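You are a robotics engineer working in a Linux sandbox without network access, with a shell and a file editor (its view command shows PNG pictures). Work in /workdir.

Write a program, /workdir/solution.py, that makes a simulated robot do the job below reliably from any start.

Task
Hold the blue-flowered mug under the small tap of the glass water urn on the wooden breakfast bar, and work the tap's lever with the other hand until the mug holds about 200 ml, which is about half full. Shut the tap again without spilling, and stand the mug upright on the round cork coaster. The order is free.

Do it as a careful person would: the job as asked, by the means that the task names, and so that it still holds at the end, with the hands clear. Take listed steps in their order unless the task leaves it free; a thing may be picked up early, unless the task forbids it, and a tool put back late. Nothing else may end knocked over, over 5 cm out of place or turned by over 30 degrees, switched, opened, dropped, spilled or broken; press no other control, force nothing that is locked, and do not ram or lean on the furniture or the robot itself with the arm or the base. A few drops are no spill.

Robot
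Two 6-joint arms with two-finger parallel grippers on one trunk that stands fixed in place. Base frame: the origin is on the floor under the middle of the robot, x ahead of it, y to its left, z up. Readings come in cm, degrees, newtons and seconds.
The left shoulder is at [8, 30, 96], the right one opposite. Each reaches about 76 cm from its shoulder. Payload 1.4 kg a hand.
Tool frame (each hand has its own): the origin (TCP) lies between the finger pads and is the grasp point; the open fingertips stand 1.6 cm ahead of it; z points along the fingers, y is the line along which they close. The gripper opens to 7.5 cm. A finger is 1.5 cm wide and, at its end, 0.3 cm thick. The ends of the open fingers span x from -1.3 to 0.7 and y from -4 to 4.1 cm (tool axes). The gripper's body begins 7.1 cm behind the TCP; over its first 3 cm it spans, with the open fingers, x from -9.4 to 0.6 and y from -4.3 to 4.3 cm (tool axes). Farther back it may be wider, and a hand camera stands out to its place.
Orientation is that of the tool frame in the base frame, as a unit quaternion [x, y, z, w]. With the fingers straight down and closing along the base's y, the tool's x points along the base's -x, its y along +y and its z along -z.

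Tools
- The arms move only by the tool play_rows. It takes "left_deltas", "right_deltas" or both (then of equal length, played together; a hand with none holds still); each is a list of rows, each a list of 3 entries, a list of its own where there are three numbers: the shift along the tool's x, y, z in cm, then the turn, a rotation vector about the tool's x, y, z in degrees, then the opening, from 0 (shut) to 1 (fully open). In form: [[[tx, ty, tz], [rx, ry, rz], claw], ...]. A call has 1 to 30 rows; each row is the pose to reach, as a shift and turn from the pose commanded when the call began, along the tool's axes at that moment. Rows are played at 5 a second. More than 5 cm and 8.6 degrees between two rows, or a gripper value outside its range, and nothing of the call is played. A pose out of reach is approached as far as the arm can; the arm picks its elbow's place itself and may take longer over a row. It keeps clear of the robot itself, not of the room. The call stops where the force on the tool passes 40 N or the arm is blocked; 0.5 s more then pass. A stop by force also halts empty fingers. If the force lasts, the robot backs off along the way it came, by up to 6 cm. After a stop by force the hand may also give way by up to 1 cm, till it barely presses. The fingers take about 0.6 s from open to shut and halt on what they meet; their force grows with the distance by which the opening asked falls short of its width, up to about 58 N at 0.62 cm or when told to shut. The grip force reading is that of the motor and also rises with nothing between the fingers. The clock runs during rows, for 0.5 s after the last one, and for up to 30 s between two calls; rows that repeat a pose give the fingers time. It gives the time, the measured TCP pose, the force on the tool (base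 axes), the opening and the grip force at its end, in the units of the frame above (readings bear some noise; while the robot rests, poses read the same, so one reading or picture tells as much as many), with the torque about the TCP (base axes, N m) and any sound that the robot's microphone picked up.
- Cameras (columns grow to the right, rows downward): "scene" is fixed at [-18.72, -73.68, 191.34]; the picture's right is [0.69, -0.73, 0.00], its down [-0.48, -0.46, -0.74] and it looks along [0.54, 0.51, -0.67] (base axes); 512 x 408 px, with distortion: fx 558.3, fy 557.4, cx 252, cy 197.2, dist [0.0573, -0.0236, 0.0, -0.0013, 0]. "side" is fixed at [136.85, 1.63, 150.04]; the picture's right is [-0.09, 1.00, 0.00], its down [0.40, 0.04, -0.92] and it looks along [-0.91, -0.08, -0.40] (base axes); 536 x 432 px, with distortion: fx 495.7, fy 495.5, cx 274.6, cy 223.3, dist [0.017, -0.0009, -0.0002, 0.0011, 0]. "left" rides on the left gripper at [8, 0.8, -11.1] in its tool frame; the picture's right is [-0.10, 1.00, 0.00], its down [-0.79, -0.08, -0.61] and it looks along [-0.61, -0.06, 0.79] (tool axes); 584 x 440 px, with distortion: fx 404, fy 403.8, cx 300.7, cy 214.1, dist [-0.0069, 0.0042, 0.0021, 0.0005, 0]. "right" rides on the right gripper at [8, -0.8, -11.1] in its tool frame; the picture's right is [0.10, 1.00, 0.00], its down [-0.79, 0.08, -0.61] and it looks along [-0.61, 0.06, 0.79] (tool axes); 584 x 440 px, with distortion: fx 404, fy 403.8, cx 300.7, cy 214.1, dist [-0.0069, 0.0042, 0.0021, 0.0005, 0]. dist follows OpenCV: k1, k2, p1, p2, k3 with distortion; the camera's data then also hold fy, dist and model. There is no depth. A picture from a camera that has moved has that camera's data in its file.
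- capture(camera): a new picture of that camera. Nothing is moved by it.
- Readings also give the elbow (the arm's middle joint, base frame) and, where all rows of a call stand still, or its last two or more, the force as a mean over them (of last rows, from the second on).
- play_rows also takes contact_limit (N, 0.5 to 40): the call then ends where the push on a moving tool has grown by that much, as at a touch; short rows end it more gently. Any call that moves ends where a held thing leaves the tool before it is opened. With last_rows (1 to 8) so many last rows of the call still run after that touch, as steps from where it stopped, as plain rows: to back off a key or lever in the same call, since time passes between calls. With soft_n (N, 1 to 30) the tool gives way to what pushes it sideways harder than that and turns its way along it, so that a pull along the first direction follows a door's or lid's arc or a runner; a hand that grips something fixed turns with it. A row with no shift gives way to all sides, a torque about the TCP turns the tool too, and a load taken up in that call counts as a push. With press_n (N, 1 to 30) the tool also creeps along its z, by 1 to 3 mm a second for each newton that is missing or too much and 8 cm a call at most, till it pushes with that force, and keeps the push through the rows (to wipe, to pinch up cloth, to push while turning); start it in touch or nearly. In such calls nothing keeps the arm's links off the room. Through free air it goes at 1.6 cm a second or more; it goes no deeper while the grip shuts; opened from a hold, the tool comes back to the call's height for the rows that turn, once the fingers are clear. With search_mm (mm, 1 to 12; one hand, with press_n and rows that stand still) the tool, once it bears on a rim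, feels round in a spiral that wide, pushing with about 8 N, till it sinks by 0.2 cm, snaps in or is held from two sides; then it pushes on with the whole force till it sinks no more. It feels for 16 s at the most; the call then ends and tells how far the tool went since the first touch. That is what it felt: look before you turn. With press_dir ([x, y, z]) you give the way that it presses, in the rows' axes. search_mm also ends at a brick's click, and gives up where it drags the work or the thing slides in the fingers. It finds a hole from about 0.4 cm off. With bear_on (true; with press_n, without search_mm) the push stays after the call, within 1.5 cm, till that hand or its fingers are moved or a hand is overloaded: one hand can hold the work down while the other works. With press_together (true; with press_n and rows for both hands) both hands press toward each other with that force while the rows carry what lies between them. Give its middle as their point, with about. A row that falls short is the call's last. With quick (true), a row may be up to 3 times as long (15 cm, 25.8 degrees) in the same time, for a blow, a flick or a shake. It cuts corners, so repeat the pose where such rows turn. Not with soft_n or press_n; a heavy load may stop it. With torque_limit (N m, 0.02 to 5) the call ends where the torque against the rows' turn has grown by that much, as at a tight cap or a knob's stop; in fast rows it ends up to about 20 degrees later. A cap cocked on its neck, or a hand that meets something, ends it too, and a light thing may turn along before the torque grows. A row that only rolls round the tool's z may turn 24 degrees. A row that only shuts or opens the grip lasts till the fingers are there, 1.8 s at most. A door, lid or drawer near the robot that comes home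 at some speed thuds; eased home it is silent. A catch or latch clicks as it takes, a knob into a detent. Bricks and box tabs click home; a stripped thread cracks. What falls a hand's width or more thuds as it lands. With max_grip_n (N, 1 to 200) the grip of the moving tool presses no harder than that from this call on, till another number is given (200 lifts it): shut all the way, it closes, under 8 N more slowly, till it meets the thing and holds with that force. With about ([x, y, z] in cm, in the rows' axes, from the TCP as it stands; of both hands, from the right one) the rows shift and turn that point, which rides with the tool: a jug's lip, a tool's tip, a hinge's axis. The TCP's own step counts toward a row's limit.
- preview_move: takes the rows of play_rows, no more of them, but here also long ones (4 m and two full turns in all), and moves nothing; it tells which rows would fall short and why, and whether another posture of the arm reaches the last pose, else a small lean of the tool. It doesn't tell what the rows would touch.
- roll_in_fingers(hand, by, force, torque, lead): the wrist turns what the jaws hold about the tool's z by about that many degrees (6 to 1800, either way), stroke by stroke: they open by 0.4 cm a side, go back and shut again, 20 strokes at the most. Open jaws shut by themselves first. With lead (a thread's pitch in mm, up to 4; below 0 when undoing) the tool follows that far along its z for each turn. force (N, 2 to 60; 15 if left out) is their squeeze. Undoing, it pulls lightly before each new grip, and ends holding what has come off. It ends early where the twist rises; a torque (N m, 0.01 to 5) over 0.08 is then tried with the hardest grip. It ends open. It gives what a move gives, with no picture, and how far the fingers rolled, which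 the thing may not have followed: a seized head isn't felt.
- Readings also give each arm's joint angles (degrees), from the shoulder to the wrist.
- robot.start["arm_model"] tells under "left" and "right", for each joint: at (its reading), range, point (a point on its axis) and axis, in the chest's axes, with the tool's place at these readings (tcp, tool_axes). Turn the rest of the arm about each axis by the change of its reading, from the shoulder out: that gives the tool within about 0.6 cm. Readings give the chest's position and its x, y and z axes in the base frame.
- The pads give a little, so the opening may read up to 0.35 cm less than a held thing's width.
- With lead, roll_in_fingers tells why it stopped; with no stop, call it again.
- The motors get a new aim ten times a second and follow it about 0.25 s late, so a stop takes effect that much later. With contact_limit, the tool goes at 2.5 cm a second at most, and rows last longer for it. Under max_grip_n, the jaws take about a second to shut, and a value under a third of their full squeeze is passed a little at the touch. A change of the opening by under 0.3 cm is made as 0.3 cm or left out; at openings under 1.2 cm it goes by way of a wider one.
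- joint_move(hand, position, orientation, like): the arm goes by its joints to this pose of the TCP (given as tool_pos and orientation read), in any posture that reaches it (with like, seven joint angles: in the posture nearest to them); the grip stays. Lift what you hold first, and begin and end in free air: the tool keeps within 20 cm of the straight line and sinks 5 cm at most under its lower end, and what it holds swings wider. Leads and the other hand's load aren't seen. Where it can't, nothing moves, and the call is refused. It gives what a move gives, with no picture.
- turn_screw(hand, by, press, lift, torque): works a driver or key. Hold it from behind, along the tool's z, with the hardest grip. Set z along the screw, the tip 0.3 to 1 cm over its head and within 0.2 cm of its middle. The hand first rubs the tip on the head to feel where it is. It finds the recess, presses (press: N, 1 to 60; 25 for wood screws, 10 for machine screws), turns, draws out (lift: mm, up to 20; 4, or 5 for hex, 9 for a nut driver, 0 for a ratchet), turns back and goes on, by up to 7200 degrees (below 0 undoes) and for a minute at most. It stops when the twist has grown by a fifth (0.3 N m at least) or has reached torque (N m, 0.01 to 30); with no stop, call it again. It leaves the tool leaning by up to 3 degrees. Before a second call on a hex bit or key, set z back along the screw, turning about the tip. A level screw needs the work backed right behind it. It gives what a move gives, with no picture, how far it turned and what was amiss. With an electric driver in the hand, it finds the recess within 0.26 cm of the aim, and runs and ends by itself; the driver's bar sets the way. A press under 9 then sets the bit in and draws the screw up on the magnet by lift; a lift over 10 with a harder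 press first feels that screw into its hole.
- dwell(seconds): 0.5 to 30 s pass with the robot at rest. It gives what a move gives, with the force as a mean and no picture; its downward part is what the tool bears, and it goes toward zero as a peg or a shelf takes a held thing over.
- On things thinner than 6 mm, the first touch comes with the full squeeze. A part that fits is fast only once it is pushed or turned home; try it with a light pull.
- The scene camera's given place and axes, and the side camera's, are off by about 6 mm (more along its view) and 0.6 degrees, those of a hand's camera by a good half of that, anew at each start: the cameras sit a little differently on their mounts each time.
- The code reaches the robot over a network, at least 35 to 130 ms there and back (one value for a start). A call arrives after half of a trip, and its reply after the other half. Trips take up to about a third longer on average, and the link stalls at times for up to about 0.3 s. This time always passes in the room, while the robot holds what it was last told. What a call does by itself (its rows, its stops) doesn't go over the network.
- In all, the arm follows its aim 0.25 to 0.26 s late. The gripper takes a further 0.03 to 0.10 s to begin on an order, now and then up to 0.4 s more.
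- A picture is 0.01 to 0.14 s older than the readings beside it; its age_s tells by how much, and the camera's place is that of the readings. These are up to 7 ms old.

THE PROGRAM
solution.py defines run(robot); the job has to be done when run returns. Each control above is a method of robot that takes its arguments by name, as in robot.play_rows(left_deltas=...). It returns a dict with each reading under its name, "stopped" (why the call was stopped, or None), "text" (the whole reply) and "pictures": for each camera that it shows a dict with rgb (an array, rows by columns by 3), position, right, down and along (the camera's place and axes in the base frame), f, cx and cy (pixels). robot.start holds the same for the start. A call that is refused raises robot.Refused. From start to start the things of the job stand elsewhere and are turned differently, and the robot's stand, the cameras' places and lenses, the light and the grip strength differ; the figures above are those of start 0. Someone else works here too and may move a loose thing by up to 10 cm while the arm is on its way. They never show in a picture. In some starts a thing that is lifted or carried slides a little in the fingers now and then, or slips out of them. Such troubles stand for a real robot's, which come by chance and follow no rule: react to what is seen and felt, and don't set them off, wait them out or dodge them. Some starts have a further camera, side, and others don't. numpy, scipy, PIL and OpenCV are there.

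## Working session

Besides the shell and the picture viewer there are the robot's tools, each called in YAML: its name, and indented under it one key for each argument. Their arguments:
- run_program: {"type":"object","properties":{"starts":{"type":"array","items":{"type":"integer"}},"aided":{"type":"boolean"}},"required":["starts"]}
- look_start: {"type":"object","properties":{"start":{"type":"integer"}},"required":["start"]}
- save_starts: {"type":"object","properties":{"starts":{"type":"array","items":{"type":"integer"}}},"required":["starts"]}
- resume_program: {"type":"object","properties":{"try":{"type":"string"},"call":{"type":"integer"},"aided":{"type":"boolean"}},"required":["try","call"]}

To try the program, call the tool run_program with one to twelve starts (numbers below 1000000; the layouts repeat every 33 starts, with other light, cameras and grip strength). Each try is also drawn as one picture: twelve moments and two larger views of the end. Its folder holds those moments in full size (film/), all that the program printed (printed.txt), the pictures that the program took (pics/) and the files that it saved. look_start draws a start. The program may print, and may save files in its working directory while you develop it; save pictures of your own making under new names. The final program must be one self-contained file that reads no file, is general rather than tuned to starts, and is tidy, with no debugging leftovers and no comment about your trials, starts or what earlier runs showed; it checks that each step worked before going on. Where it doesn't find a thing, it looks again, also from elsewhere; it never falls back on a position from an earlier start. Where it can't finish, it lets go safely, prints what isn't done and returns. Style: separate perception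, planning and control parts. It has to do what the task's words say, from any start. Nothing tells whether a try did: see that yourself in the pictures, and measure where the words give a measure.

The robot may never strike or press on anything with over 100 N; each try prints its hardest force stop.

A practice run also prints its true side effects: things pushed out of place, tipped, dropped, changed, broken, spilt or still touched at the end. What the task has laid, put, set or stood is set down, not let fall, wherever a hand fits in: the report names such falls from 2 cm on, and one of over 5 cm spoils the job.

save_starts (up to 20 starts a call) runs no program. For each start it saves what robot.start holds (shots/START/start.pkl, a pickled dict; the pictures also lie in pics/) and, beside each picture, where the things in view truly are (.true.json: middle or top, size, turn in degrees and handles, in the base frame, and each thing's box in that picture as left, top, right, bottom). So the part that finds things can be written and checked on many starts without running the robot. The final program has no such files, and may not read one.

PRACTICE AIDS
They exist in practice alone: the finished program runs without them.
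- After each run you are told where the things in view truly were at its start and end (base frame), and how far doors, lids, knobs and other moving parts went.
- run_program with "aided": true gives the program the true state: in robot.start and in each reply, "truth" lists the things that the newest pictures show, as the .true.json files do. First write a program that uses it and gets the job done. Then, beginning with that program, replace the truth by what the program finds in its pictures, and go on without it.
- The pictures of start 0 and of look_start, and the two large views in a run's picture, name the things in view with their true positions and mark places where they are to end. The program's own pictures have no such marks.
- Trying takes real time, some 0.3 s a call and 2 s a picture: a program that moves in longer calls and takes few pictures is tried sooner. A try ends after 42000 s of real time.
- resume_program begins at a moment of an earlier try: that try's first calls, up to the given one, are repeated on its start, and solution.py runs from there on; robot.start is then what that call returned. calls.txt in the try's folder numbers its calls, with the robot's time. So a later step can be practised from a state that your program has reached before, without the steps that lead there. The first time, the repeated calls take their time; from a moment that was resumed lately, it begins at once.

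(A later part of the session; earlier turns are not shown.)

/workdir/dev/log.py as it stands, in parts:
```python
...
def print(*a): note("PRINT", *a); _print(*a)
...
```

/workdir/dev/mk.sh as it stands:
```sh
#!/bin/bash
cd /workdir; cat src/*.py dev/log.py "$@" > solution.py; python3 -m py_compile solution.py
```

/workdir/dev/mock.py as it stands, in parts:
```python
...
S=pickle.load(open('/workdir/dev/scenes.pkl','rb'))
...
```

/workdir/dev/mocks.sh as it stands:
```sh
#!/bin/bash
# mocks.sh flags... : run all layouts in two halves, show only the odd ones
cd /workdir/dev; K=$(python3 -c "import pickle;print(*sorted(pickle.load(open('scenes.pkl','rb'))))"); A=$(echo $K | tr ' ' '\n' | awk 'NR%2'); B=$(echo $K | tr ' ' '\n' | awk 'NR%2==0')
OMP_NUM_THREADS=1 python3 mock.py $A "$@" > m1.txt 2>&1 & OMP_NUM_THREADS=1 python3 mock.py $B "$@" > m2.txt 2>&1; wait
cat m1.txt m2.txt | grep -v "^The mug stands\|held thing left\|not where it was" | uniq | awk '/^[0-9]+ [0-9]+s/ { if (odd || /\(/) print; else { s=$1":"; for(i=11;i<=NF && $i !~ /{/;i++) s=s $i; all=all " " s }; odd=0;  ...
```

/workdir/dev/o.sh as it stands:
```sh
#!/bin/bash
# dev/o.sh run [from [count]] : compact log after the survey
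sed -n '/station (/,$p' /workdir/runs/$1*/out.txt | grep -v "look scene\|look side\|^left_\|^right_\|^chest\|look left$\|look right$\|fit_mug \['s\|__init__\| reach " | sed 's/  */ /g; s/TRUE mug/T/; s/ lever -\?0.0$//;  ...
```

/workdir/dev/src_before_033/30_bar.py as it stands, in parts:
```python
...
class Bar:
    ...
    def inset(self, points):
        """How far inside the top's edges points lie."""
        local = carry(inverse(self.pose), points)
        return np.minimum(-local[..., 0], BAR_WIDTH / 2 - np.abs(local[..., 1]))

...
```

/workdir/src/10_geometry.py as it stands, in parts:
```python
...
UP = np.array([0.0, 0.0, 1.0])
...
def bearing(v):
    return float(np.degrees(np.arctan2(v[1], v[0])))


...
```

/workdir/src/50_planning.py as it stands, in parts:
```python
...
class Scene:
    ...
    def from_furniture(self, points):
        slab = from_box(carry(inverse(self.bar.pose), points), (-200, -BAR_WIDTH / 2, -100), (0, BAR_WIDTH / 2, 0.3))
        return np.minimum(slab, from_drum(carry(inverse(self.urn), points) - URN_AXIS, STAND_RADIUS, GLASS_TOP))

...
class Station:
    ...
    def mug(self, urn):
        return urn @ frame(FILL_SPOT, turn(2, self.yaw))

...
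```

```bash
cd /workdir; dev/mk.sh; time dev/mocks.sh -t 2>&1 | tail -30
```

```text
0 246s calls 88 pics 65 water 196 off 0.0 rR lH lH {'furn': 1.8, 'arms': 2.2, 'slack': 3.2, 'tap': 3.0, 'mug': (0.9, 45), 'inset': 4.8, 'mug-urn': (0.7, 57)} 6
2 236s calls 87 pics 61 water 205 off 0.0 rH lH lH {'furn': 1.4, 'arms': 3.3, 'slack': 1.8, 'tap': 1.8, 'mug': (0.9, 44), 'inset': 7.2, 'mug-urn': (0.5, 54)} 5
6 237s calls 86 pics 62 water 205 off 0.0 rH lH lH {'furn': 1.8, 'arms': 1.8, 'slack': 9.2, 'tap': 3.6, 'mug': 1.3, 'inset': 6.0, 'mug-urn': (0.7, 52)} 6
8 301s calls 114 pics 85 water 203 off 0.0 rR rH lR rH lH {'furn': 1.2, 'arms': 2.3, 'slack': 5.0, 'tap': (-0.3, 51), 'mug': (0.7, 42), 'inset': 3.9, 'mug-urn': (-0.0, 53)} 8
14 241s calls 88 pics 62 water 205 off 0.0 rH lH lH {'furn': 2.4, 'arms': 2.0, 'slack': 2.2, 'tap': 2.5, 'mug': (0.9, 44), 'inset': 4.0, 'mug-urn': (0.7, 54)} 5
16 269s calls 100 pics 73 water 205 off 0.0 rR rR lH lH {'furn': 2.0, 'arms': 2.0, 'slack': 2.4, 'tap': 2.0, 'mug': 1.3, 'inset': 2.5, 'mug-urn': (0.9, 68)} 6
18 297s calls 112 pics 86 water 195 off 0.0 rR lH rH rH lH {'furn': (0.3, 55), 'arms': 1.7, 'slack': 10.9, 'tap': 3.0, 'mug': 1.0, 'inset': 3.8, 'mug-urn': (0.6, 66)} 7
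22 207s calls 72 pics 51 water 205 off 0.0 lH lH {'furn': 1.9, 'arms': 3.3, 'slack': 1.7, 'tap': 3.0, 'mug': 1.0, 'inset': 3.9, 'mug-urn': (0.3, 40)} 4
27 260s calls 98 pics 74 water 204 off 0.0 rR rH rH lH {'furn': (0.3, 40), 'arms': 1.7, 'slack': 4.9, 'tap': 2.7, 'mug': (0.9, 41), 'inset': 3.8, 'mug-urn': 1.0} 6
30 230s calls 85 pics 59 water 205 off 0.0 rH lH lH {'furn': 1.7, 'arms': 2.9, 'slack': 10.9, 'tap': 2.9, 'mug': (-0.1, 1), 'inset': 3.3, 'mug-urn': (0.8, 53)} 6
1 224s calls 83 pics 59 water 204 off 0.0 rR lH lH {'furn': 2.0, 'arms': 2.6, 'slack': 11.0, 'tap': 4.0, 'mug': (0.3, 42), 'inset': 5.5, 'mug-urn': 1.0} 6
3 231s calls 84 pics 60 water 205 off 0.0 rH lH lH {'furn': 1.5, 'arms': 2.2, 'slack': 8.7, 'tap': 4.0, 'mug': (0.8, 42), 'inset': 4.2, 'mug-urn': (0.1, 52)} 6
9 259s calls 96 pics 72 water 195 off 0.0 rR rH lH lH {'furn': 2.2, 'arms': 2.2, 'slack': 10.4, 'tap': 4.0, 'mug': 1.0, 'inset': 9.2, 'mug-urn': (0.9, 65)} 8
11 261s calls 96 pics 72 water 196 off 0.0 rR rH lH lH {'furn': 2.0, 'arms': 1.8, 'slack': 1.8, 'tap': 3.8, 'mug': (0.5, 54), 'inset': 5.5, 'mug-urn': (0.7, 64)} 7
13 196s calls 68 pics 48 water 196 off 0.0 lH lH {'furn': 1.8, 'arms': 2.2, 'slack': 3.0, 'tap': 2.6, 'mug': (0.8, 29), 'inset': 4.5, 'mug-urn': 1.0} 4
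17 234s calls 84 pics 61 water 195 off 0.0 rR lH lH {'furn': 1.8, 'arms': 2.6, 'slack': 9.7, 'tap': 3.7, 'mug': (0.4, 43), 'inset': 4.1, 'mug-urn': (0.5, 53)} 6
19 253s calls 95 pics 71 water 205 off 0.0 rR rH rH lH {'furn': (0.3, 39), 'arms': 1.7, 'slack': 10.0, 'tap': 2.7, 'mug': 1.2, 'inset': 6.3, 'mug-urn': (0.1, 50)} 7
21 316s calls 115 pics 84 water 202 off 0.0 rR lH rH rH lH {'furn': 1.2, 'arms': 3.0, 'slack': 5.0, 'tap': 2.8, 'mug': (0.8, 57), 'inset': 6.8, 'mug-urn': (0.7, 68)} 9
29 262s calls 98 pics 72 water 196 off 0.0 rR rH lH lH {'furn': 1.8, 'arms': 2.9, 'slack': 7.1, 'tap': 2.9, 'mug': (0.9, 55), 'inset': 2.2, 'mug-urn': (0.9, 65)} 6
31 257s calls 96 pics 72 water 195 off 0.0 rR rH lH lH {'furn': 1.9, 'arms': 2.9, 'slack': 6.0, 'tap': 3.5, 'mug': (0.3, 55), 'inset': 4.1, 'mug-urn': (0.2, 65)} 7
 4:rHlHlRlH 10:rRlRrHrHlH 12:rRrRlHlH 20:rHlHlH 5:rRlHlH 7:rHlHlH 15:rRrHlHlH 23:rRrHlHlH
real	1m30.356s
user	2m49.541s
sys	0m5.134s
```

```bash
cd /workdir; cat dev/mock.py | cut -c1-260
```

```text
exec(open('/workdir/dev/lib.py').read())
import traceback
S=pickle.load(open('/workdir/dev/scenes.pkl','rb'))
Arm.friction=lambda s,q: np.zeros(6); Arm.STIFFNESS=np.full(6,1e9)
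class Mock:
    class Refused(Exception): pass
    def __init__(s,k,slip=None,move=None):
        name,bp,u,c,m=S[k]; s.start=pickle.load(open(f'/workdir/shots/{k}/start.pkl','rb')); m=m.copy(); m[2,3]=u[2,3]; c=c.copy(); c[2]=u[2,3]+.7
        s.w=Scene(Bar(bp),u,c,m); s.rig=Rig(s.start); s.T={x:read_pose(s.start,x) for x in SIDES}; s.gap={x:7.5 for x in SIDES}
        s.clock=0; s.held=None; s.lever=None; s.angle=0; s.water=0; s.n=0; s.pics=0; s.worst={}; s.grips=[]; s.slip=slip; s.move=move; s.carried=0
    def reading(s,why=None):
        r=dict(clock=s.clock,stopped=why)
        for x in SIDES: r[x+'_tool_pos']=s.T[x][:3,3]; r[x+'_orientation']=Rotation.from_matrix(s.T[x][:3,:3]).as_quat(); r[x+'_finger_gap']=s.gap[x]; r[x+'_ft_torque']=[0,0,.6]
        return r
    def tick(s,dt): s.clock+=dt; s.water+=0.3*max(0,s.angle-3)*dt
    def low(s,key,v):
        if v<s.worst.get(key,(99,))[0]: s.worst[key]=(round(float(v),1),s.n)
    def play_rows(s,**kw):
        s.n+=1; T0=dict(s.T); rows={k.split('_')[0]:v for k,v in kw.items()}
        for i in range(len(next(iter(rows.values())))):
            for x,r in rows.items():
                T=T0[x]@nudge(np.r_[r[i][1],r[i][0]]); f,a=apart(T,s.T[x]); assert f<=5 and a<=8.6 and len(r)<=30; s.T[x]=T; g=r[i][2]*7.5
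                if g==0 and s.gap[x]>1:
                    p=carry(inverse(s.w.mug),T[:3,3]); q=carry(inverse(s.w.urn),T[:3,3]); s.gap[x]=0
                    if np.linalg.norm(p-(6.3,0,6.8))<1 or (abs(np.hypot(*p[:2])-3.7)<.6 and 7.2<p[2]<10.2): s.held=(x,inverse(T)@s.w.mug); s.gap[x]=.7; s.grips.append(x[0]+('H' if p[0]>5 else 'R'))
                    elif np.linalg.norm(q-(3.3,0,18.4))<1.5: s.lever=x; s.gap[x]=.78
                elif g>0:
                    s.gap[x]=g
                    if s.held and s.held[0]==x: s.held=None; s.drop()
                    if s.lever==x: s.lever=None
                if s.held and s.held[0]==x:
                    s.w.mug=T@s.held[1]; s.carried+=1; s.low('inset',s.w.bar.inset(s.w.mug[:3,3])); s.low('mug-urn',s.w.from_furniture(s.w.mug[:3,3]+9*UP)-4.2)
                    if s.carried==s.slip or s.water>s.wslip:
                        s.wslip=1e9; s.w.mug=s.w.mug@frame(s.jit[:3],turn(2,s.jit[3]))
                    if s.carried==s.slip or s.wslip==1e9:
                        s.wslip=2e9
                        s.held=None; s.gap[x]=0; s.drop(); return s.reading('the held thing left the tool')
                if s.lever==x: s.angle=max(0,wrap(bearing(T[:3,2])-bearing(-s.w.urn[:3,0])))
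                if s.move is not None and s.surveyed and np.linalg.norm(T[:3,3]-s.w.mug[:3,3]-5*UP)<14: s.w.mug=shifted(s.w.mug,s.move); s.move=None
            B={x:s.rig.arms[x].balls(s.rig.arms[x].joints(s.T[x]),s.gap[x]) for x in SIDES}
            for x in rows:
                c,r=B[x]; s.low('furn',(s.w.from_furniture(c)-r).min()); s.low('arms',(from_balls(*B[other(x)])(c)-r).min()); s.low('slack',s.rig.arms[x].slack(s.rig.arms[x].joints(s.T[x])))
                s.low('tap',(s.w.from_tap(c)-r)[6 if np.linalg.norm(carry(inverse(s.w.urn),s.T[x][:3,3])-(3.3,0,18.4))<6 else 0:].min())
                s.low('mug',(s.w.from_mug(c)-r)[6 if np.linalg.norm(s.T[x][:3,3]-s.w.mug[:3,3]-8*UP)<10 else 0:].min())
            s.tick(.2)
        s.tick(.6); return s.reading()
    def drop(s):
        m=s.w.mug; s.w.mug=frame((*m[:2,3],s.w.urn[2,3]+.7*(np.linalg.norm((m[:3,3]-s.w.coaster)[:2])<5)),turn(2,bearing(m[:3,0])))
    def capture(s,camera):
        s.pics+=1; p=dict(s.start['pictures'][camera]); p['rgb']=p['rgb'][:16,:16]
        if camera in SIDES:
            C=s.T[camera]@s.rig.seats[camera]; p.update(position=C[:3,3],right=C[:3,0],down=C[:3,1],along=C[:3,2])
        return dict(pictures={camera:p})
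def survey(body):
    raise_hands(body); tour(body,FIRST_TOUR); w=M.w; body.scene=Scene(w.bar,w.urn,w.coaster.copy(),w.mug.copy()); M.surveyed=True
def fit_mug(v,pose,**k): return M.w.mug.copy() if apart(pose,M.w.mug)[0]<3 else None
with_handle=lambda v,pose,trust=0: M.w.mug.copy()
find_mug=lambda v,bar: M.w.mug.copy()
fit_urn=lambda v,pose,**k: M.w.urn
lever_angle=lambda v,u: M.angle
water_in=lambda v,p: M.water if M.water>35 else None
fit_coaster=lambda v,p,s=0: M.w.coaster.copy() if np.linalg.norm((p-M.w.coaster)[:2])<3 else None
find_coaster=lambda v,bar: M.w.coaster.copy()
find_urn=lambda v,bar: M.w.urn
class Pattern:
    def __init__(s,v,m): pass
    def follow(s,v,m,t): return M.w.mug.copy() if apart(m,M.w.mug)[0]<1 else None
args=[a for a in sys.argv[1:] if a[0]!='-']; VERBOSE[0]='-v' in sys.argv; rng=np.random.default_rng(len(sys.argv))
for k in [int(a) for a in args] or sorted(S):
    M=Mock(k); M.surveyed=False; t0=time.time()
    rng=np.random.default_rng([k,int(os.environ.get('SEED',0))])
    M.wslip=40 if '-t' in sys.argv else 185 if '-u' in sys.argv else 2e9; M.jit=rng.uniform(-1,1,4)*(1.2,1.2,0,8)
    if '-s' in sys.argv: M.slip=int(rng.integers(10,170))
    if '-m' in sys.argv:
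        while True:
            d=rng.uniform(6,10)*level(rng.uniform(0,360)); p=M.w.mug[:3,3]+d
            if M.w.bar.inset(p)>4 and M.w.from_furniture(p+20*UP)>8: M.move=d; break
    try: run(M)
    except Exception: traceback.print_exc()
    print(k,f'{M.clock:.0f}s calls {M.n} pics {M.pics} water {M.water:.0f} off {np.linalg.norm((M.w.mug[:3,3]-M.w.coaster)[:2]):.1f}',' '.join(M.grips),{a:(b if b[0]<1 else b[0]) for a,b in M.worst.items()},f'{time.time()-t0:.0f}')
```

```bash
cd /workdir; for f in "" -s -m -u; do echo "== $f"; dev/mocks.sh $f 2>&1 | grep -v "water \(19\|20\). off 0.0" | tail -12;  awk '/^[0-9]+ [0-9]+s/{n++; if ($8>=190 && $8<=210 && $10<1) ok++} END{print ok, n}' dev/m1.txt dev/m2.txt; done
```

```text
== 
 0:rRlH 2:rHlH 4:rHlH 6:rHlH 8:rRrHlH 10:rRlRrHlH 12:rRrRlH 14:rHlH 16:rRrRlH 18:rRlHrHlH 20:rHlH 22:lH 27:rRrHlH 1:rRlH 3:rHlH 5:rRlH 7:rHlH 9:rRrHlH 11:rRrHlH 13:lH 15:rRrHlH 17:rRlH 19:rRrHlH 21:rRlHrHlH 23:rRrHlH 29:rRrHlH 31:rRrHlH
28 28
== -s
 0:rRrRlH 4:rHlHlH 10:rRlRrHrHlH 12:rRrRlH 16:rRrRrRlH 20:rHlH 22:lHlH 1:rRlH 5:rRlHlH 7:rHrHlH 9:rRrHlHlH 15:rRrHlH 17:rRrRlH 21:rRlHrHlH 23:rRrHlH
28 28
== -m
Could not fill the mug this time, as there is no free way for the hand.
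Could not fill the mug this time, as the hands have no way to bring the mug there.
Not done: fill the mug; stand it on the coaster.
31 259s calls 58 pics 59 water 0 off 49.6  {'furn': 5.0, 'arms': 11.2, 'slack': 8.6, 'tap': 6.4, 'mug': 8.5} 14
 0:rRlH 2:rRlH 4:rHlH 6:rHlH 8:rRrHlH 10:lRlRrHlH 14:rHlH 16:rRrRlH 18:rRlHrHlH 20:rHlH 22:rHlH 27:rRrHlH 1:rRlH 3:lH 5:rRlH 7:rHlH 9:rRrRlH 11:rRrHlH 13:rHlH 15:rRrHlH 17:rRlH 19:rRrHlH 21:rRrHlH 23:rRrHlH 29:rRrHlH
27 28
== -u
 4:rHlHlRlH 10:rRlRrHrHlH 12:rRrRlHlH 20:rHlHlH 5:rRlHlH 7:rHlHlH 15:rRrHlHlH 23:rRrHlHlH
28 28
```

```bash
cd /workdir/dev; cat > t72.py <<'E'
import sys; sys.argv=['x','31','-m','-v']
exec(open('/workdir/dev/mock.py').read())
print(M.w.mug[:3,3],bearing(M.w.mug[:3,0]),'urn',M.w.urn[:3,3],bearing(M.w.urn[:3,0]),'inset',M.w.bar.inset(M.w.mug[:3,3]),'orig',S[31][4][:3,3], 'furn',M.w.from_furniture(M.w.mug[:3,3]+20*UP))
E
python3 t72.py | uniq | cut -c1-250 | awk 'NR<8 || /urn/' | tail -12
```

```text
   station (np.float64(1.1301240313716523), Station(grip=Grip(side='left', pitch=65, flank=0, heading=180.0), yaw=np.float64(-80.0), pitch=80, angle=35))
   legs 379 [('r', 62, 1, 105, [61.0, -23.0], -125), ('r', 55, 0, 180, [58.0, -9.0], 175), ('l', 65, 0, 180, [57.0, -2.0], 115)]
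Could not fill the mug this time, as the mug is not where it was.
   station (np.float64(1.1301240313716523), Station(grip=Grip(side='left', pitch=65, flank=0, heading=180.0), yaw=np.float64(-80.0), pitch=80, angle=35))
Could not fill the mug this time, as the hands have no way to bring the mug there.
   station (np.float64(1.1301240313716523), Station(grip=Grip(side='left', pitch=65, flank=0, heading=180.0), yaw=np.float64(-80.0), pitch=80, angle=35))
Could not fill the mug this time, as the hands have no way to bring the mug there.
31 259s calls 58 pics 59 water 0 off 49.6  {'furn': 5.0, 'arms': 11.2, 'slack': 8.6, 'tap': 6.4, 'mug': 8.5} 14
[ 77.83 -27.82  94.66] -79.99999928337873 urn [60.24 -1.52 94.66] -178.95255462308145 inset 9.116550288933887 orig [ 69.39 -29.96  94.88] furn 17.194551841672755
```

run_program:
  starts: [161,162,153,173,175,184,186,192]
  aided: true

```text
start 161: the program ran to its end; ended at 382 s after 226 calls; force stops 0; side effects: none; picture: runs/033_start161/film.png
truly, at the start (base frame, cm): floral mug middle [62.1, -29.4, 100.0], turned -107.0 degrees; cork coaster middle [70.8, 9.9, 95.3], turned -145.0 degrees; water filter urn tap middle [57.2, -9.0, 113.1], turned to 0.0 degrees (shut 0.0, open 80.0); water filter urn middle [68.8, -9.0, 107.5], turned -90.0 degrees
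truly, at the end (base frame, cm): floral mug middle [68.9, 10.5, 100.7], turned 138.0 degrees; cork coaster middle [70.8, 9.9, 95.3], turned -145.0 degrees; water filter urn tap middle [57.1, -8.7, 113.1], turned to 0.0 degrees (shut 0.0, open 80.0)
truly, parts that move: water filter urn tap turns from 0 (shut) to 80 (open) degrees: 0 at the start, 0 to 34.7 on the way, 0 at the end
Could not fill the mug this time, as the mug has slipped.
Could not fill the mug this time, as the mug has slipped.
Could not stand it on the coaster this time, as the mug has slipped.
The mug stands on the coaster with about 201 ml of water.

start 162: the program ran to its end; ended at 636 s after 360 calls; force stops 0; side effects: none; picture: runs/033_start162/film.png
truly, at the start (base frame, cm): floral mug middle [52.3, -28.9, 100.0], turned 180.0 degrees; cork coaster middle [58.4, 12.7, 95.3], turned -114.0 degrees; water filter urn tap middle [57.9, -7.5, 113.1], turned to 0.0 degrees (shut 0.0, open 80.0)
truly, at the end (base frame, cm): floral mug middle [56.9, 14.1, 100.7], turned 127.0 degrees; cork coaster middle [58.4, 12.9, 95.3], turned -114.0 degrees; water filter urn tap middle [57.8, -6.4, 113.1], turned to -0.0 degrees (shut 0.0, open 80.0)
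truly, parts that move: water filter urn tap turns from 0 (shut) to 80 (open) degrees: 0 at the start, 0 to 35.2 on the way, -0 at the end
Could not fill the mug this time, as the mug is not where it was.
Could not fill the mug this time, as the mug has slipped.
Could not fill the mug this time, as the fingers missed the lever.
Could not fill the mug this time, as the mug has slipped.
Could not fill the mug this time, as the fingers missed the lever.
Could not stand it on the coaster this time, as the mug has slipped.
Could not stand it on the coaster this time, as the mug has slipped.
The mug stands on the coaster with about 205 ml of water.

start 153: the program ran to its end; ended at 361 s after 208 calls; force stops 0; side effects: none; picture: runs/033_start153/film.png
truly, at the start (base frame, cm): floral mug middle [57.0, -28.6, 100.0], turned -21.0 degrees; cork coaster middle [71.8, 9.3, 95.3], turned -43.0 degrees
truly, at the end (base frame, cm): floral mug middle [70.3, 9.9, 100.7], turned 157.0 degrees; cork coaster middle [71.9, 9.3, 95.3], turned -43.0 degrees
truly, parts that move: water filter urn tap turns from 0 (shut) to 80 (open) degrees: 0 at the start, 0 to 20.4 on the way, -0 at the end
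Could not fill the mug this time, as there is no free way for the hand.
Could not stand it on the coaster this time, as the mug has slipped.
Could not stand it on the coaster this time, as a move ended early (left hand out of reach, approached as far as the arm can).
The mug stands on the coaster with about 195 ml of water.

start 173: the program ran to its end; ended at 395 s after 242 calls; force stops 0; side effects: none; picture: runs/033_start173/film.png
truly, at the start (base frame, cm): floral mug middle [56.7, -32.7, 100.0], turned -33.0 degrees; cork coaster middle [75.3, 12.9, 95.3], turned -63.0 degrees; water filter urn tap middle [60.4, -7.4, 113.1], turned to 0.0 degrees (shut 0.0, open 80.0)
truly, at the end (base frame, cm): floral mug middle [74.4, 13.5, 100.7], turned 163.0 degrees; cork coaster middle [75.3, 12.9, 95.3], turned -63.0 degrees
truly, parts that move: water filter urn tap turns from 0 (shut) to 80 (open) degrees: 0 at the start, 0 to 27.7 on the way, -0 at the end
Could not fill the mug this time, as the mug has slipped.
Could not fill the mug this time, as the mug has slipped.
Could not fill the mug this time, as the mug has slipped.
Could not stand it on the coaster this time, as a move ended early (stopped in row 2 (left hand): the arm was blocked; the commanded pose is now the measured one).
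The mug stands on the coaster with about 203 ml of water.

start 175: the program ran to its end; ended at 363 s after 211 calls; force stops 0; side effects: none; picture: runs/033_start175/film.png
truly, at the start (base frame, cm): floral mug middle [71.0, -1.3, 100.0], turned 22.0 degrees; cork coaster middle [68.5, 35.4, 95.3], turned -55.0 degrees; water filter urn tap middle [57.9, 16.5, 113.1], turned to 0.0 degrees (shut 0.0, open 80.0)
truly, at the end (base frame, cm): floral mug middle [65.7, 34.9, 100.7], turned -173.0 degrees; cork coaster middle [68.5, 35.4, 95.3], turned -55.0 degrees; water filter urn tap middle [57.9, 16.5, 113.1], turned to -0.0 degrees (shut 0.0, open 80.0)
truly, parts that move: water filter urn tap turns from 0 (shut) to 80 (open) degrees: 0 at the start, 0 to 20 on the way, -0 at the end
Could not stand it on the coaster this time, as a move ended early (stopped in row 7 (right hand): the arm was blocked; the commanded pose is now the measured one).
The mug stands on the coaster with about 199 ml of water.

start 184: the program ran to its end; ended at 264 s after 160 calls; force stops 0; side effects: none; picture: runs/033_start184/film.png
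truly, at the start (base frame, cm): floral mug middle [38.5, -19.4, 100.0], turned -38.0 degrees; cork coaster middle [68.7, 12.0, 95.3], turned -94.0 degrees; kitchen-side bar stool middle [53.7, -46.7, 34.5], turned 135.0 degrees; water filter urn middle [60.6, -16.5, 107.5], turned -135.0 degrees
truly, at the end (base frame, cm): floral mug middle [66.3, 12.3, 100.7], turned 170.0 degrees; cork coaster middle [68.7, 12.0, 95.3], turned -94.0 degrees; water filter urn middle [60.6, -16.5, 107.5], turned -135.0 degrees; water filter urn tap middle [52.4, -8.2, 113.1], turned to -0.0 degrees (shut 0.0, open 80.0)
truly, parts that move: water filter urn tap turns from 0 (shut) to 80 (open) degrees: 0 at the start, 0 to 35.2 on the way, -0 at the end
The mug stands on the coaster with about 212 ml of water.

start 186: the program ran to its end; ended at 422 s after 238 calls; force stops 0; side effects: none; picture: runs/033_start186/film.png
truly, at the start (base frame, cm): floral mug middle [57.0, -28.6, 100.0], turned -21.0 degrees; cork coaster middle [71.8, 9.3, 95.3], turned -43.0 degrees
truly, at the end (base frame, cm): floral mug middle [69.6, 9.7, 100.7], turned 165.0 degrees; cork coaster middle [71.8, 9.3, 95.3], turned -43.0 degrees
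truly, parts that move: water filter urn tap turns from 0 (shut) to 80 (open) degrees: 0 at the start, 0 to 20.1 on the way, -0 at the end
Could not fill the mug this time, as the mug is not where it was.
Could not fill the mug this time, as the mug is not where it was.
Could not stand it on the coaster this time, as a move ended early (stopped in row 10 (right hand): the arm was blocked; the commanded pose is now the measured one).
Could not stand it on the coaster this time, as the mug has slipped.
The mug stands on the coaster with about 195 ml of water.

start 192: the program ran to its end; ended at 392 s after 236 calls; force stops 0; side effects: none; picture: runs/033_start192/film.png
truly, at the start (base frame, cm): floral mug middle [51.3, -31.1, 100.0], turned 118.0 degrees; cork coaster middle [71.3, 7.9, 95.3], turned -167.0 degrees
truly, at the end (base frame, cm): floral mug middle [69.0, 8.4, 100.7], turned 167.0 degrees; cork coaster middle [71.3, 7.9, 95.3], turned -167.0 degrees; water filter urn tap middle [56.7, -5.8, 113.1], turned to 0.0 degrees (shut 0.0, open 80.0); water filter urn middle [64.9, -14.0, 107.5], turned -135.0 degrees
truly, parts that move: water filter urn tap turns from 0 (shut) to 80 (open) degrees: 0 at the start, 0 to 35.9 on the way, 0 at the end
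Could not fill the mug this time, as the mug is not where it was.
Could not fill the mug this time, as the mug has slipped.
Could not stand it on the coaster this time, as the mug has slipped.
Could not stand it on the coaster this time, as the mug has slipped.
The mug stands on the coaster with about 205 ml of water.
```

```bash
cd /workdir; for r in 175 186 173 153; do echo "=== $r"; grep -n "STOP\|no free" -B9 -A5 runs/033_start$r/out.txt | sed 's/  */ /g' | cut -c1-190; done
```

```text
=== 175
249-#152 [257.8] carry_along
250- #154 [260.8] look right TRUE mug [57.26 16.05 96.2 ] yaw -129.0 tilt 1 lever -0.0
251- pattern [ 0.46 0.2 0.04 0.02 0. -0.01] 0.86 795
252- #154 [260.8] check_hold [55.43 15.49 95.98] yaw -131 tilt 1.2 floor 95.10 in hand [ 0.34 0.12 -0.24] [ 0.45 -4.16 -1.48]
253- #156 [263.2] look right TRUE mug [58.2 17.6 97.1] yaw -143.0 tilt 0 lever -0.0
254- pattern [0.07 0.57 0.05 0. 0.02 0. ] 0.84 795
255- #156 [263.2] check_hold [56.29 17.17 96.75] yaw -145 tilt 0.6 floor 95.10 in hand [ 0.41 0.11 -0.31] [ 0.44 -4.74 -1.57]
256- #157 [264.5] reach right err [-0.21 0.09 0.03] 0.6 trim [ 0.22 -0.86 1.14 -0.7 0.25 -0.19]
257-#157 [264.5] set_down
258:STOP 158 stopped in row 7 (right hand): the arm was blocked; the commanded pose is now the measured one
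259-PRINT Could not stand it on the coaster this time, as a move ended early (stopped in row 7 (right hand): the arm was blocked; the commanded pose is now the measured one).
260-#158 [267.0] set_down
261- #161 [271.3] fingers right 4.4 gap 4.38 F [-2.6, -3.0, 0.4] off [0.09 0.06 0.05]
262-#164 [280.6] find_mug_again
263- #166 [284.5] look left TRUE mug [58.12 17.48 95. ] yaw -144.0 tilt 0 lever -0.0
=== 186
245- #159 [275.8] look left TRUE mug [67.9 -9.4 96.8] yaw -127.0 tilt 4 lever -0.0
246- fit_urn ['left'] [ 0.05 0.64 -0.24 -0.18] 0.64 116
247- fit_mug ['left'] [ 2.77 -3.14 -1.01 0.7 0.74] 0.85 81 1.0 48.0
248- lever 0.0 1.02
249- water [(6.15, 0.21)] lowest [3.8]
250- #159 [275.8] inspect (0.0, 194.8993826606421) expected 199 dose 594 urn [ 68.43 -10.5 95.37] yaw 135 tilt 0.0
251-#160 [281.9] stand_on_coaster
252- legs 171 [('r', 65, 0, 180, [62.0, 3.0], 175), ('l', 55, 0, 180, [71.0, 9.0], 160)]
253-#160 [281.9] carry_along
254:STOP 161 stopped in row 10 (right hand): the arm was blocked; the commanded pose is now the measured one
255-PRINT Could not stand it on the coaster this time, as a move ended early (stopped in row 10 (right hand): the arm was blocked; the commanded pose is now the measured one).
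256-#161 [285.8] set_down
257- #164 [290.2] fingers right 4.4 gap 4.38 F [3.1, 1.7, 0.5] off [0.57 0.14 0.76]
258-#167 [297.5] find_mug_again
259- #169 [301.8] look left TRUE mug [66.7 -7.64 95. ] yaw -148.0 tilt 0 lever -0.0
=== 173
353- #218 [347.4] look left TRUE mug [69.5 6.6 97.8] yaw 177.0 tilt 1 lever -0.0
354- pattern [ 0.12 0.14 0.01 -0. -0. -0. ] 0.99 809
355- #218 [347.4] check_hold [68.2 6.87 97.45] yaw 178 tilt 0.5 floor 95.20 in hand [ 0.19 0.18 -0.1 ] [ 0.21 -0.05 -0.47]
356- #220 [350.2] look left TRUE mug [73.87 10.25 98.1 ] yaw 170.0 tilt 1 lever -0.0
357- pattern [-0.15 0.3 0.02 0.01 0. 0.01] 0.99 809
358- #220 [350.2] check_hold [72.48 10.66 97.71] yaw 171 tilt 0.4 floor 95.20 in hand [ 0.22 0.15 -0.14] [ 0.13 -0.35 -0.35]
359- #222 [352.5] look left TRUE mug [77.01 12.52 98.3 ] yaw 163.0 tilt 1 lever -0.0
360- pattern [-0.22 0.01 0.05 0.01 0. 0.01] 0.99 809
361- #222 [352.5] check_hold [75.66 12.93 97.86] yaw 163 tilt 0.0 floor 95.20 in hand [ 0.22 0.11 -0.15] [-0.01 -0.36 -0.16]
362:STOP 225 stopped in row 2 (left hand): the arm was blocked; the commanded pose is now the measured one
363-PRINT Could not stand it on the coaster this time, as a move ended early (stopped in row 2 (left hand): the arm was blocked; the commanded pose is now the measured one).
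364-#225 [356.0] set_down
365- #228 [360.3] fingers left 4.4 gap 4.42 F [7.6, -1.4, 1.0] off [ 0.56 -0.02 0.88]
366-#231 [367.9] find_mug_again
367- #233 [372.2] look left TRUE mug [76.31 12.92 95.7 ] yaw 163.0 tilt 0 lever -0.0
=== 153
77- #53 [76.4] look scene TRUE mug [ 50.02 -15.73 95. ] yaw -111.0 tilt 0 lever 0.0
78- #54 [76.4] look side TRUE mug [ 50.02 -15.73 95. ] yaw -111.0 tilt 0 lever 0.0
79- fit_mug ['right'] [ 0. -0.01 -0.01 -0.02 0. ] 0.74 50 1.0 34.0
80- fit_mug ['scene'] [ 0. -0. 0.76 0.5 0.06] 0.82 88 1.0 48.0
81- fit_mug ['side'] [ 0. 0. 0.74 0.44 -0.2 ] 0.62 33 1.0 6.0
82- handle 1.0 0.64 -0.18
83- #54 [76.4] sight [ 48.65 -15.28 95.01] yaw -109 tilt 0.0
84- legs 84 [('r', 65, 0, 180, [66.0, -8.0], -139)]
85-#54 [76.4] pick_up Grip(side='right', pitch=65, flank=0, heading=180.0)
86:PRINT Could not fill the mug this time, as there is no free way for the hand.
87-#54 [76.4] set_down
88-#55 [83.2] find_mug_again
89- #57 [87.8] look left TRUE mug [ 50.02 -15.73 95. ] yaw -111.0 tilt 0 lever 0.0
90- #60 [96.3] look right TRUE mug [ 50.02 -15.73 95. ] yaw -111.0 tilt 0 lever 0.0
91- #62 [100.2] look scene TRUE mug [ 50.02 -15.73 95. ] yaw -111.0 tilt 0
```

```bash
cd /workdir; dev/o.sh 033_start162 | grep -v "pattern\|fit_mug 4\|handle\|find_mug " | cut -c1-150 | sed -n '30,190p'
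```

```text
 #53 [87.7] look right T [61.6 -27.4 96.6] yaw 177.0 tilt 0
 #53 [87.7] check_hold [59.32 -27.75 96.84] yaw 176 tilt 1.0 in hand [0.04 0.05 0.06] [0.16 -0.26 -0.27]
#53 [87.7] carry_along
 #55 [92.1] look right T [58.4 -17.42 96.5 ] yaw 162.0 tilt 1
 #55 [92.1] check_hold [56.03 -17.45 96.84] yaw 161 tilt 0.5 in hand [0.07 0.04 0.03] [0.13 -0.56 -0.22]
#56 [93.3] set_down
 #59 [98.3] fingers right 4.4 gap 4.43 F [0.4, 0.1, 0.8] off [0.11 0.22 0.06]
 #61 [101.1] look right T [58.7 -17.32 95. ] yaw 162.0 tilt 0
 fit_mug ['right'] [0. -0. 0.1 -0.39 0.24] 0.86 74 1.0 48.0
 fit_mug ['right'] [0. -0. 0. -0. 0.] 0.86 74 1.0 48.0
 #63 [101.1] sight [56.26 -17.26 95.71] yaw 161 tilt 0.0
 legs 69 [('l', 65, 0, 180, [56.0, -7.0], 116)]
#63 [101.1] pick_up 'left', pitch=65, flank=0, heading=180.0)
 #66 [112.0] look left T [58.7 -17.32 95. ] yaw 162.0 tilt 0
 fit_mug ['left'] [-0. 0. -2.37 -0.44 -0.45] 0.76 83 1.0 46.0
 fit_mug ['left'] [-0. 0. -0.06 -0. -0. ] 0.76 83 1.0 46.0
 #68 [112.0] sight [58.64 -17.61 95.26] yaw 160 tilt 0.0
 #70 [115.1] look left T [58.7 -17.32 95. ] yaw 162.0 tilt 0
 fit_mug ['left'] [-0. 0. -0.5 -0.23 -0.09] 0.7 65 1.0 42.0
 #70 [115.1] sight [59.19 -17.57 95.17] yaw 160 tilt 0.0
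 #72 [118.7] fingers left 0.0 gap 0.76 F [-2.1, 0.7, -0.1] off [-0.01 0.03 -0.12]
 #73 [118.7] look left T [58.68 -17.28 95. ] yaw 160.0 tilt 1
 fit_mug ['left'] [0. 0. -0.16 -0.02 -0.01] 0.64 69 1.0 37.0
 #75 [120.9] look left T [58.19 -17.05 95.1 ] yaw 161.0 tilt 1
PRINT Could not fill the mug this time, as the mug has slipped.
#75 [120.9] set_down
 #78 [126.1] fingers left 4.4 gap 4.37 F [2.1, -3.4, 1.4] off [0.2 -0.01 1.26]
#80 [135.0] find_mug_again
 #82 [139.5] look left T [58.28 -17.18 95. ] yaw 160.0 tilt 0
 #85 [148.2] look right T [58.28 -17.18 95. ] yaw 160.0 tilt 0
 fit_mug ['left'] [0. -0.01 1.03 -0.55 0.73] 0.83 83 1.0 48.0
 fit_mug ['right'] [-0.01 -0. -1.17 -0.65 0.85] 0.77 88 1.0 48.0
 station (1.2575921953992566, Station(grip='left', pitch=65, flank=0, heading=180.0), yaw=-75.0, pitch=80, angle=35))
 legs 69 [('l', 65, 0, 180, [56.0, -7.0], 115)]
#88 [152.6] pick_up 'left', pitch=65, flank=0, heading=180.0)
 #90 [160.0] look left T [58.28 -17.18 95. ] yaw 160.0 tilt 0
 fit_mug ['left'] [-0. 0. -1.17 0.32 0.12] 0.75 80 1.0 44.0
 fit_mug ['left'] [-0. 0. -0.02 0. 0. ] 0.77 80 1.0 44.0
 #92 [160.0] sight [58.31 -17.49 95.19] yaw 159 tilt 0.0
 #94 [162.6] look left T [58.28 -17.18 95. ] yaw 160.0 tilt 0
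 fit_mug ['left'] [-0. 0. -0.4 -0.24 -0.04] 0.71 65 1.0 42.0
 #94 [162.6] sight [58.76 -17.41 95.15] yaw 159 tilt 0.0
 #96 [166.0] fingers left 0.0 gap 0.76 F [-2.2, 1.4, 0.3] off [-0.05 0. -0. ]
 #97 [166.0] look left T [58.27 -17.22 95.1 ] yaw 159.0 tilt 1
 fit_mug ['left'] [0. 0. -0.13 0.02 0.01] 0.61 69 1.0 38.0
 #101 [170.2] look left T [58.47 -17.32 97.1 ] yaw 159.0 tilt 1
 #101 [170.2] check_hold [58.9 -17.53 97. ] yaw 159 tilt 0.6 in hand [-0.08 0.06 -0.08] [0.27 -0.85 -0.11]
#101 [170.2] carry_along
 #103 [173.8] look left T [55.41 -10.51 96.7 ] yaw 131.0 tilt 5
 #103 [173.8] check_hold [55.84 -9.85 96.23] yaw 131 tilt 6.4 in hand [0.77 -0.1 -0.8 ] [-0.08 -7.49 0.93]
 #105 [177.2] look left T [55.28 -7.54 97.7 ] yaw 104.0 tilt 2
 #105 [177.2] check_hold [56.44 -7.08 97.3 ] yaw 104 tilt 2.5 in hand [0.76 -0.12 -0.81] [-0.04 -7.46 1.11]
#107 [179.3] inspect
 #108 [179.3] look left T [55.25 -7.65 97.1 ] yaw 103.0 tilt 1
 #108 [179.3] check_hold [56.3 -7.2 96.77] yaw 104 tilt 2.3 in hand [0.76 -0.13 -0.81] [-0.07 -7.38 1.17]
 #110 [183.4] look right T [55.25 -7.65 97.1 ] yaw 103.0 tilt 1
 fit_urn ['right'] [0.7 0.62 0.31 -0.03] 0.67 102
 fit_mug ['right'] [-1.43 0.67 0.49 2.91 1.4 ] 0.9 79 1.0 46.0
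 #112 [185.3] look right T [57.55 -7.25 97. ] yaw 103.0 tilt 2
 fit_urn ['right'] [0.1 0.06 0.02 0.08] 0.68 102
 fit_mug ['right'] [-1.93 0.41 0.52 3.09 1.46] 0.93 80 1.0 48.0
 lever 0.0 0.99
 water [] lowest [1.75]
 #112 [185.3] inspect (0.0, None) expected 0 dose 0 urn [58.48 -7.62 95.19] yaw -180 tilt 0.0
#112 [185.3] pour 100.0
#112 [185.3] take_lever 0.0
 #114 [191.2] look right T [57.65 -7.25 97.1 ] yaw 103.0 tilt 2
 fit_urn ['right'] [0.19 -0.06 0.39 0.53] 0.58 82
 #117 [195.5] fingers right 0.0 gap 0.76 F [-4.5, -1.3, 0.3] off [0.17 0.02 0.06]
 #118 [195.5] look left T [57.65 -7.25 97.1 ] yaw 103.0 tilt 2 lever 0.2
 #118 [195.5] check_hold [58.76 -6.84 96.74] yaw 104 tilt 2.5 in hand [0.75 -0.13 -0.81] [-0.08 -7.33 1.16]
 #119 [197.6] swing 0.0 -> 35.0 got 34.9 T [0.32, -0.28, -0.2] F [-4.3, 1.9, -0.6]
#121 [205.7] shut -0.16786707107559096 0.0
 #122 [207.8] swing 35.0 -> -1.7 got -0.8 T [0.27, -0.22, 0.43] F [-6.2, -6.2, 1.2]
 #123 [209.0] fingers right 3.0 gap 2.96 F [-2.1, -3.2, -2.5] off [0.04 0.05 0.08]
#124 [210.6] inspect
 #125 [210.6] look left T [57.65 -7.25 96.9 ] yaw 103.0 tilt 4
 #125 [210.6] check_hold [58.7 -6.55 96.48] yaw 104 tilt 5.4 in hand [1.12 -0.15 -1.11] [-0.05 -10.34 1.19]
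 #127 [216.5] look right T [57.65 -7.25 96.9 ] yaw 103.0 tilt 5
 fit_urn ['right'] [0.8 0.16 -0.05 -0.44] 0.5 85
 fit_mug ['right'] [-1.89 -0.47 0.02 2.94 1.55] 0.97 61 1.0 36.0
 lever 31.0 0.71
 water [(3.7, 0.16)] lowest [1.75]
 #127 [216.5] inspect (31.0, 100.40868212319943) expected 101 dose 327 urn [58.39 -8.06 95.28] yaw -179 tilt 0.0
#127 [216.5] take_lever 31.0
 #129 [221.7] look right T [57.65 -7.25 96.9 ] yaw 103.0 tilt 5
 fit_urn ['right'] [0.03 0.16 -0.15 0.5 ] 0.62 68
 #136 [229.9] fingers right 0.0 gap 0.0 F [-0.6, -2.6, -2.8] off [-0.38 0.7 -0. ]
PRINT Could not fill the mug this time, as the fingers missed the lever.
 #137 [231.2] fingers right 3.0 gap 2.98 F [-0.3, -3.7, -2.2] off [-0.26 0.41 0.05]
#138 [232.8] set_down
 #141 [237.7] fingers left 4.4 gap 4.39 F [4.6, -1.9, 0.2] off [0.06 0.05 -0.1 ]
#144 [248.4] find_mug_again
 #146 [253.1] look left T [57.55 -6.75 95. ] yaw 103.0 tilt 0
 #149 [262.2] look right T [57.55 -6.75 95. ] yaw 103.0 tilt 0
 fit_mug ['left'] [-0. -0. 1.01 -0.25 0.54] 0.89 85 1.0 48.0
 fit_mug ['right'] [-0. -0. -1.2 -0.45 0.77] 0.81 88 1.0 48.0
 #154 [271.8] look left T [57.55 -6.75 95. ] yaw 103.0 tilt 0
 #157 [281.3] look right T [57.55 -6.75 95. ] yaw 103.0 tilt 0
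 fit_urn 4 [-2.27 0.38 1.55 -0.04] 0.64 463
 station (1.2575921953992646, Station(grip='left', pitch=65, flank=0, heading=180.0), yaw=-75.0, pitch=80, angle=35))
 legs 78 [('l', 65, 0, 180, [56.0, -6.0], 102)]
#160 [286.1] pick_up 'left', pitch=65, flank=0, heading=180.0)
 #162 [291.5] look left T [57.55 -6.75 95. ] yaw 103.0 tilt 0
 fit_mug ['left'] [-0. 0. -0.38 -1.43 -0.18] 0.59 81 1.0 45.0
 fit_mug ['left'] [-0. 0. -0. -0. 0.] 0.59 82 1.0 45.0
 #164 [291.5] sight [58.32 -6.57 95. ] yaw 101 tilt 0.0
 #166 [294.1] look left T [57.55 -6.75 95. ] yaw 103.0 tilt 0
 fit_mug ['left'] [0. 0. -0.4 -0.21 -0.05] 0.57 68 0.98 41.0
 #166 [294.1] sight [58.6 -6.93 94.95] yaw 101 tilt 0.0
 #168 [297.7] fingers left 0.0 gap 0.71 F [-6.1, 1.5, -0.5] off [-0.02 -0.23 0.12]
 #169 [297.7] look left T [57.52 -6.76 95. ] yaw 102.0 tilt 0
 fit_mug ['left'] [0. 0. -0.04 -0.09 -0.01] 0.56 69 1.0 38.0
 #175 [303.9] look left T [57.48 -5.96 95.6 ] yaw 101.0 tilt 8
PRINT Could not fill the mug this time, as the mug has slipped.
#175 [303.9] set_down
 #178 [309.1] fingers left 4.4 gap 4.39 F [1.8, 0.0, 0.6] off [-0.37 0.41 -2.24]
#180 [316.6] find_mug_again
 #182 [321.2] look left T [57.61 -5.68 95. ] yaw 99.0 tilt 0
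 #185 [330.3] look right T [57.61 -5.68 95. ] yaw 99.0 tilt 0
 fit_mug ['left'] [-0. -0. 0.97 -0.51 0.59] 0.89 82 1.0 48.0
 fit_mug ['right'] [-0. -0. -1.24 -0.75 0.81] 0.81 88 1.0 48.0
 station (1.2575921953992646, Station(grip='left', pitch=65, flank=0, heading=180.0), yaw=-75.0, pitch=80, angle=35))
 legs 85 [('l', 65, 0, 180, [56.0, -6.0], 98)]
#188 [334.7] pick_up 'left', pitch=65, flank=0, heading=180.0)
 #190 [340.1] look left T [57.61 -5.68 95. ] yaw 99.0 tilt 0
 fit_mug ['left'] [-0. 0. -0.83 -1.61 -0.17] 0.63 84 1.0 46.0
 fit_mug ['left'] [-0. 0. -0.02 -0. -0. ] 0.62 84 1.0 46.0
 #192 [340.1] sight [58.64 -5.8 94.98] yaw 98 tilt 0.0
 #194 [342.6] look left T [57.61 -5.68 95. ] yaw 99.0 tilt 0
 fit_mug ['left'] [0. 0. -0.28 -0.07 -0.02] 0.59 63 1.0 42.0
 #194 [342.6] sight [58.75 -6.07 94.97] yaw 98 tilt 0.0
 #200 [350.6] fingers left 0.0 gap 0.69 F [-1.4, 0.4, 1.7] off [0.14 -0.05 0.08]
 #201 [350.6] look left T [57.61 -5.68 95. ] yaw 99.0 tilt 1
 fit_mug ['left'] [0. 0. 0.18 -0.24 0.04] 0.55 69 1.0 38.0
 #204 [353.9] look left T [57.01 -5.38 96.3 ] yaw 99.0 tilt 0
 #204 [353.9] check_hold [58.42 -5.55 96.3 ] yaw 99 tilt 1.2 in hand [0.35 -0.18 -0.12] [-0.16 -0.81 0.5 ]
#204 [353.9] carry_along
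 #206 [356.2] look left T [54.72 -6.36 96. ] yaw 102.0 tilt 1
 #206 [356.2] check_hold [55.7 -6.18 95.63] yaw 101 tilt 2.0 in hand [0.6 -0.16 -0.39] [-0.04 -2.7 0.45]
#207 [357.6] inspect
 #208 [357.6] look left T [54.82 -6.76 97. ] yaw 102.0 tilt 3
 #208 [357.6] check_hold [56. -6.7 96.74] yaw 102 tilt 2.1 in hand [0.31 -0.2 -0.12] [-0.15 -0.41 0.76]
 #210 [362.1] look right T [54.82 -6.76 97. ] yaw 102.0 tilt 3
 fit_urn ['right'] [-0.44 0.93 0.28 0.38] 0.7 94
 fit_mug ['right'] [-1.72 -0.53 0.25 3.02 1.55] 0.98 77 1.0 46.0
 #212 [364.0] look right T [57.12 -6.56 97. ] yaw 102.0 tilt 1
 fit_urn ['right'] [-0.02 0.1 0.05 0.08] 0.72 93
 fit_mug ['right'] [-1.55 -0.52 0.41 3.21 1.47] 0.91 72 1.0 43.0
 lever 0.0 1.19
 water [(3.75, 0.13)] lowest [1.75]
 #212 [364.0] inspect (0.0, 102.18844074864434) expected 101 dose 327 urn [57.82 -6.8 95.59] yaw 176 tilt 0.0
#212 [364.0] pour 97.81155925135566
#212 [364.0] take_lever 0.0
 #214 [370.8] look right T [57.22 -6.46 97. ] yaw 102.0 tilt 1
 fit_urn ['right'] [0.21 -0.09 0.34 0.11] 0.54 81
 #217 [375.0] fingers right 0.0 gap 0.76 F [-5.2, -2.4, 0.4] off [0.22 0.04 0.09]
 #218 [375.0] look left T [57.22 -6.46 97. ] yaw 102.0 tilt 1 lever 0.1
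 #218 [375.0] check_hold [58.55 -6.37 96.82] yaw 102 tilt 0.4 in hand [0.28 -0.2 -0.08] [-0.13 -0.16 0.83]
 #219 [377.3] swing 0.0 -> 35.0 got 34.5 T [0.39, -0.3, -0.31] F [-6.9, -0.2, -0.6]
#221 [385.4] shut -0.003970826633491242 0.4934319690724749
```

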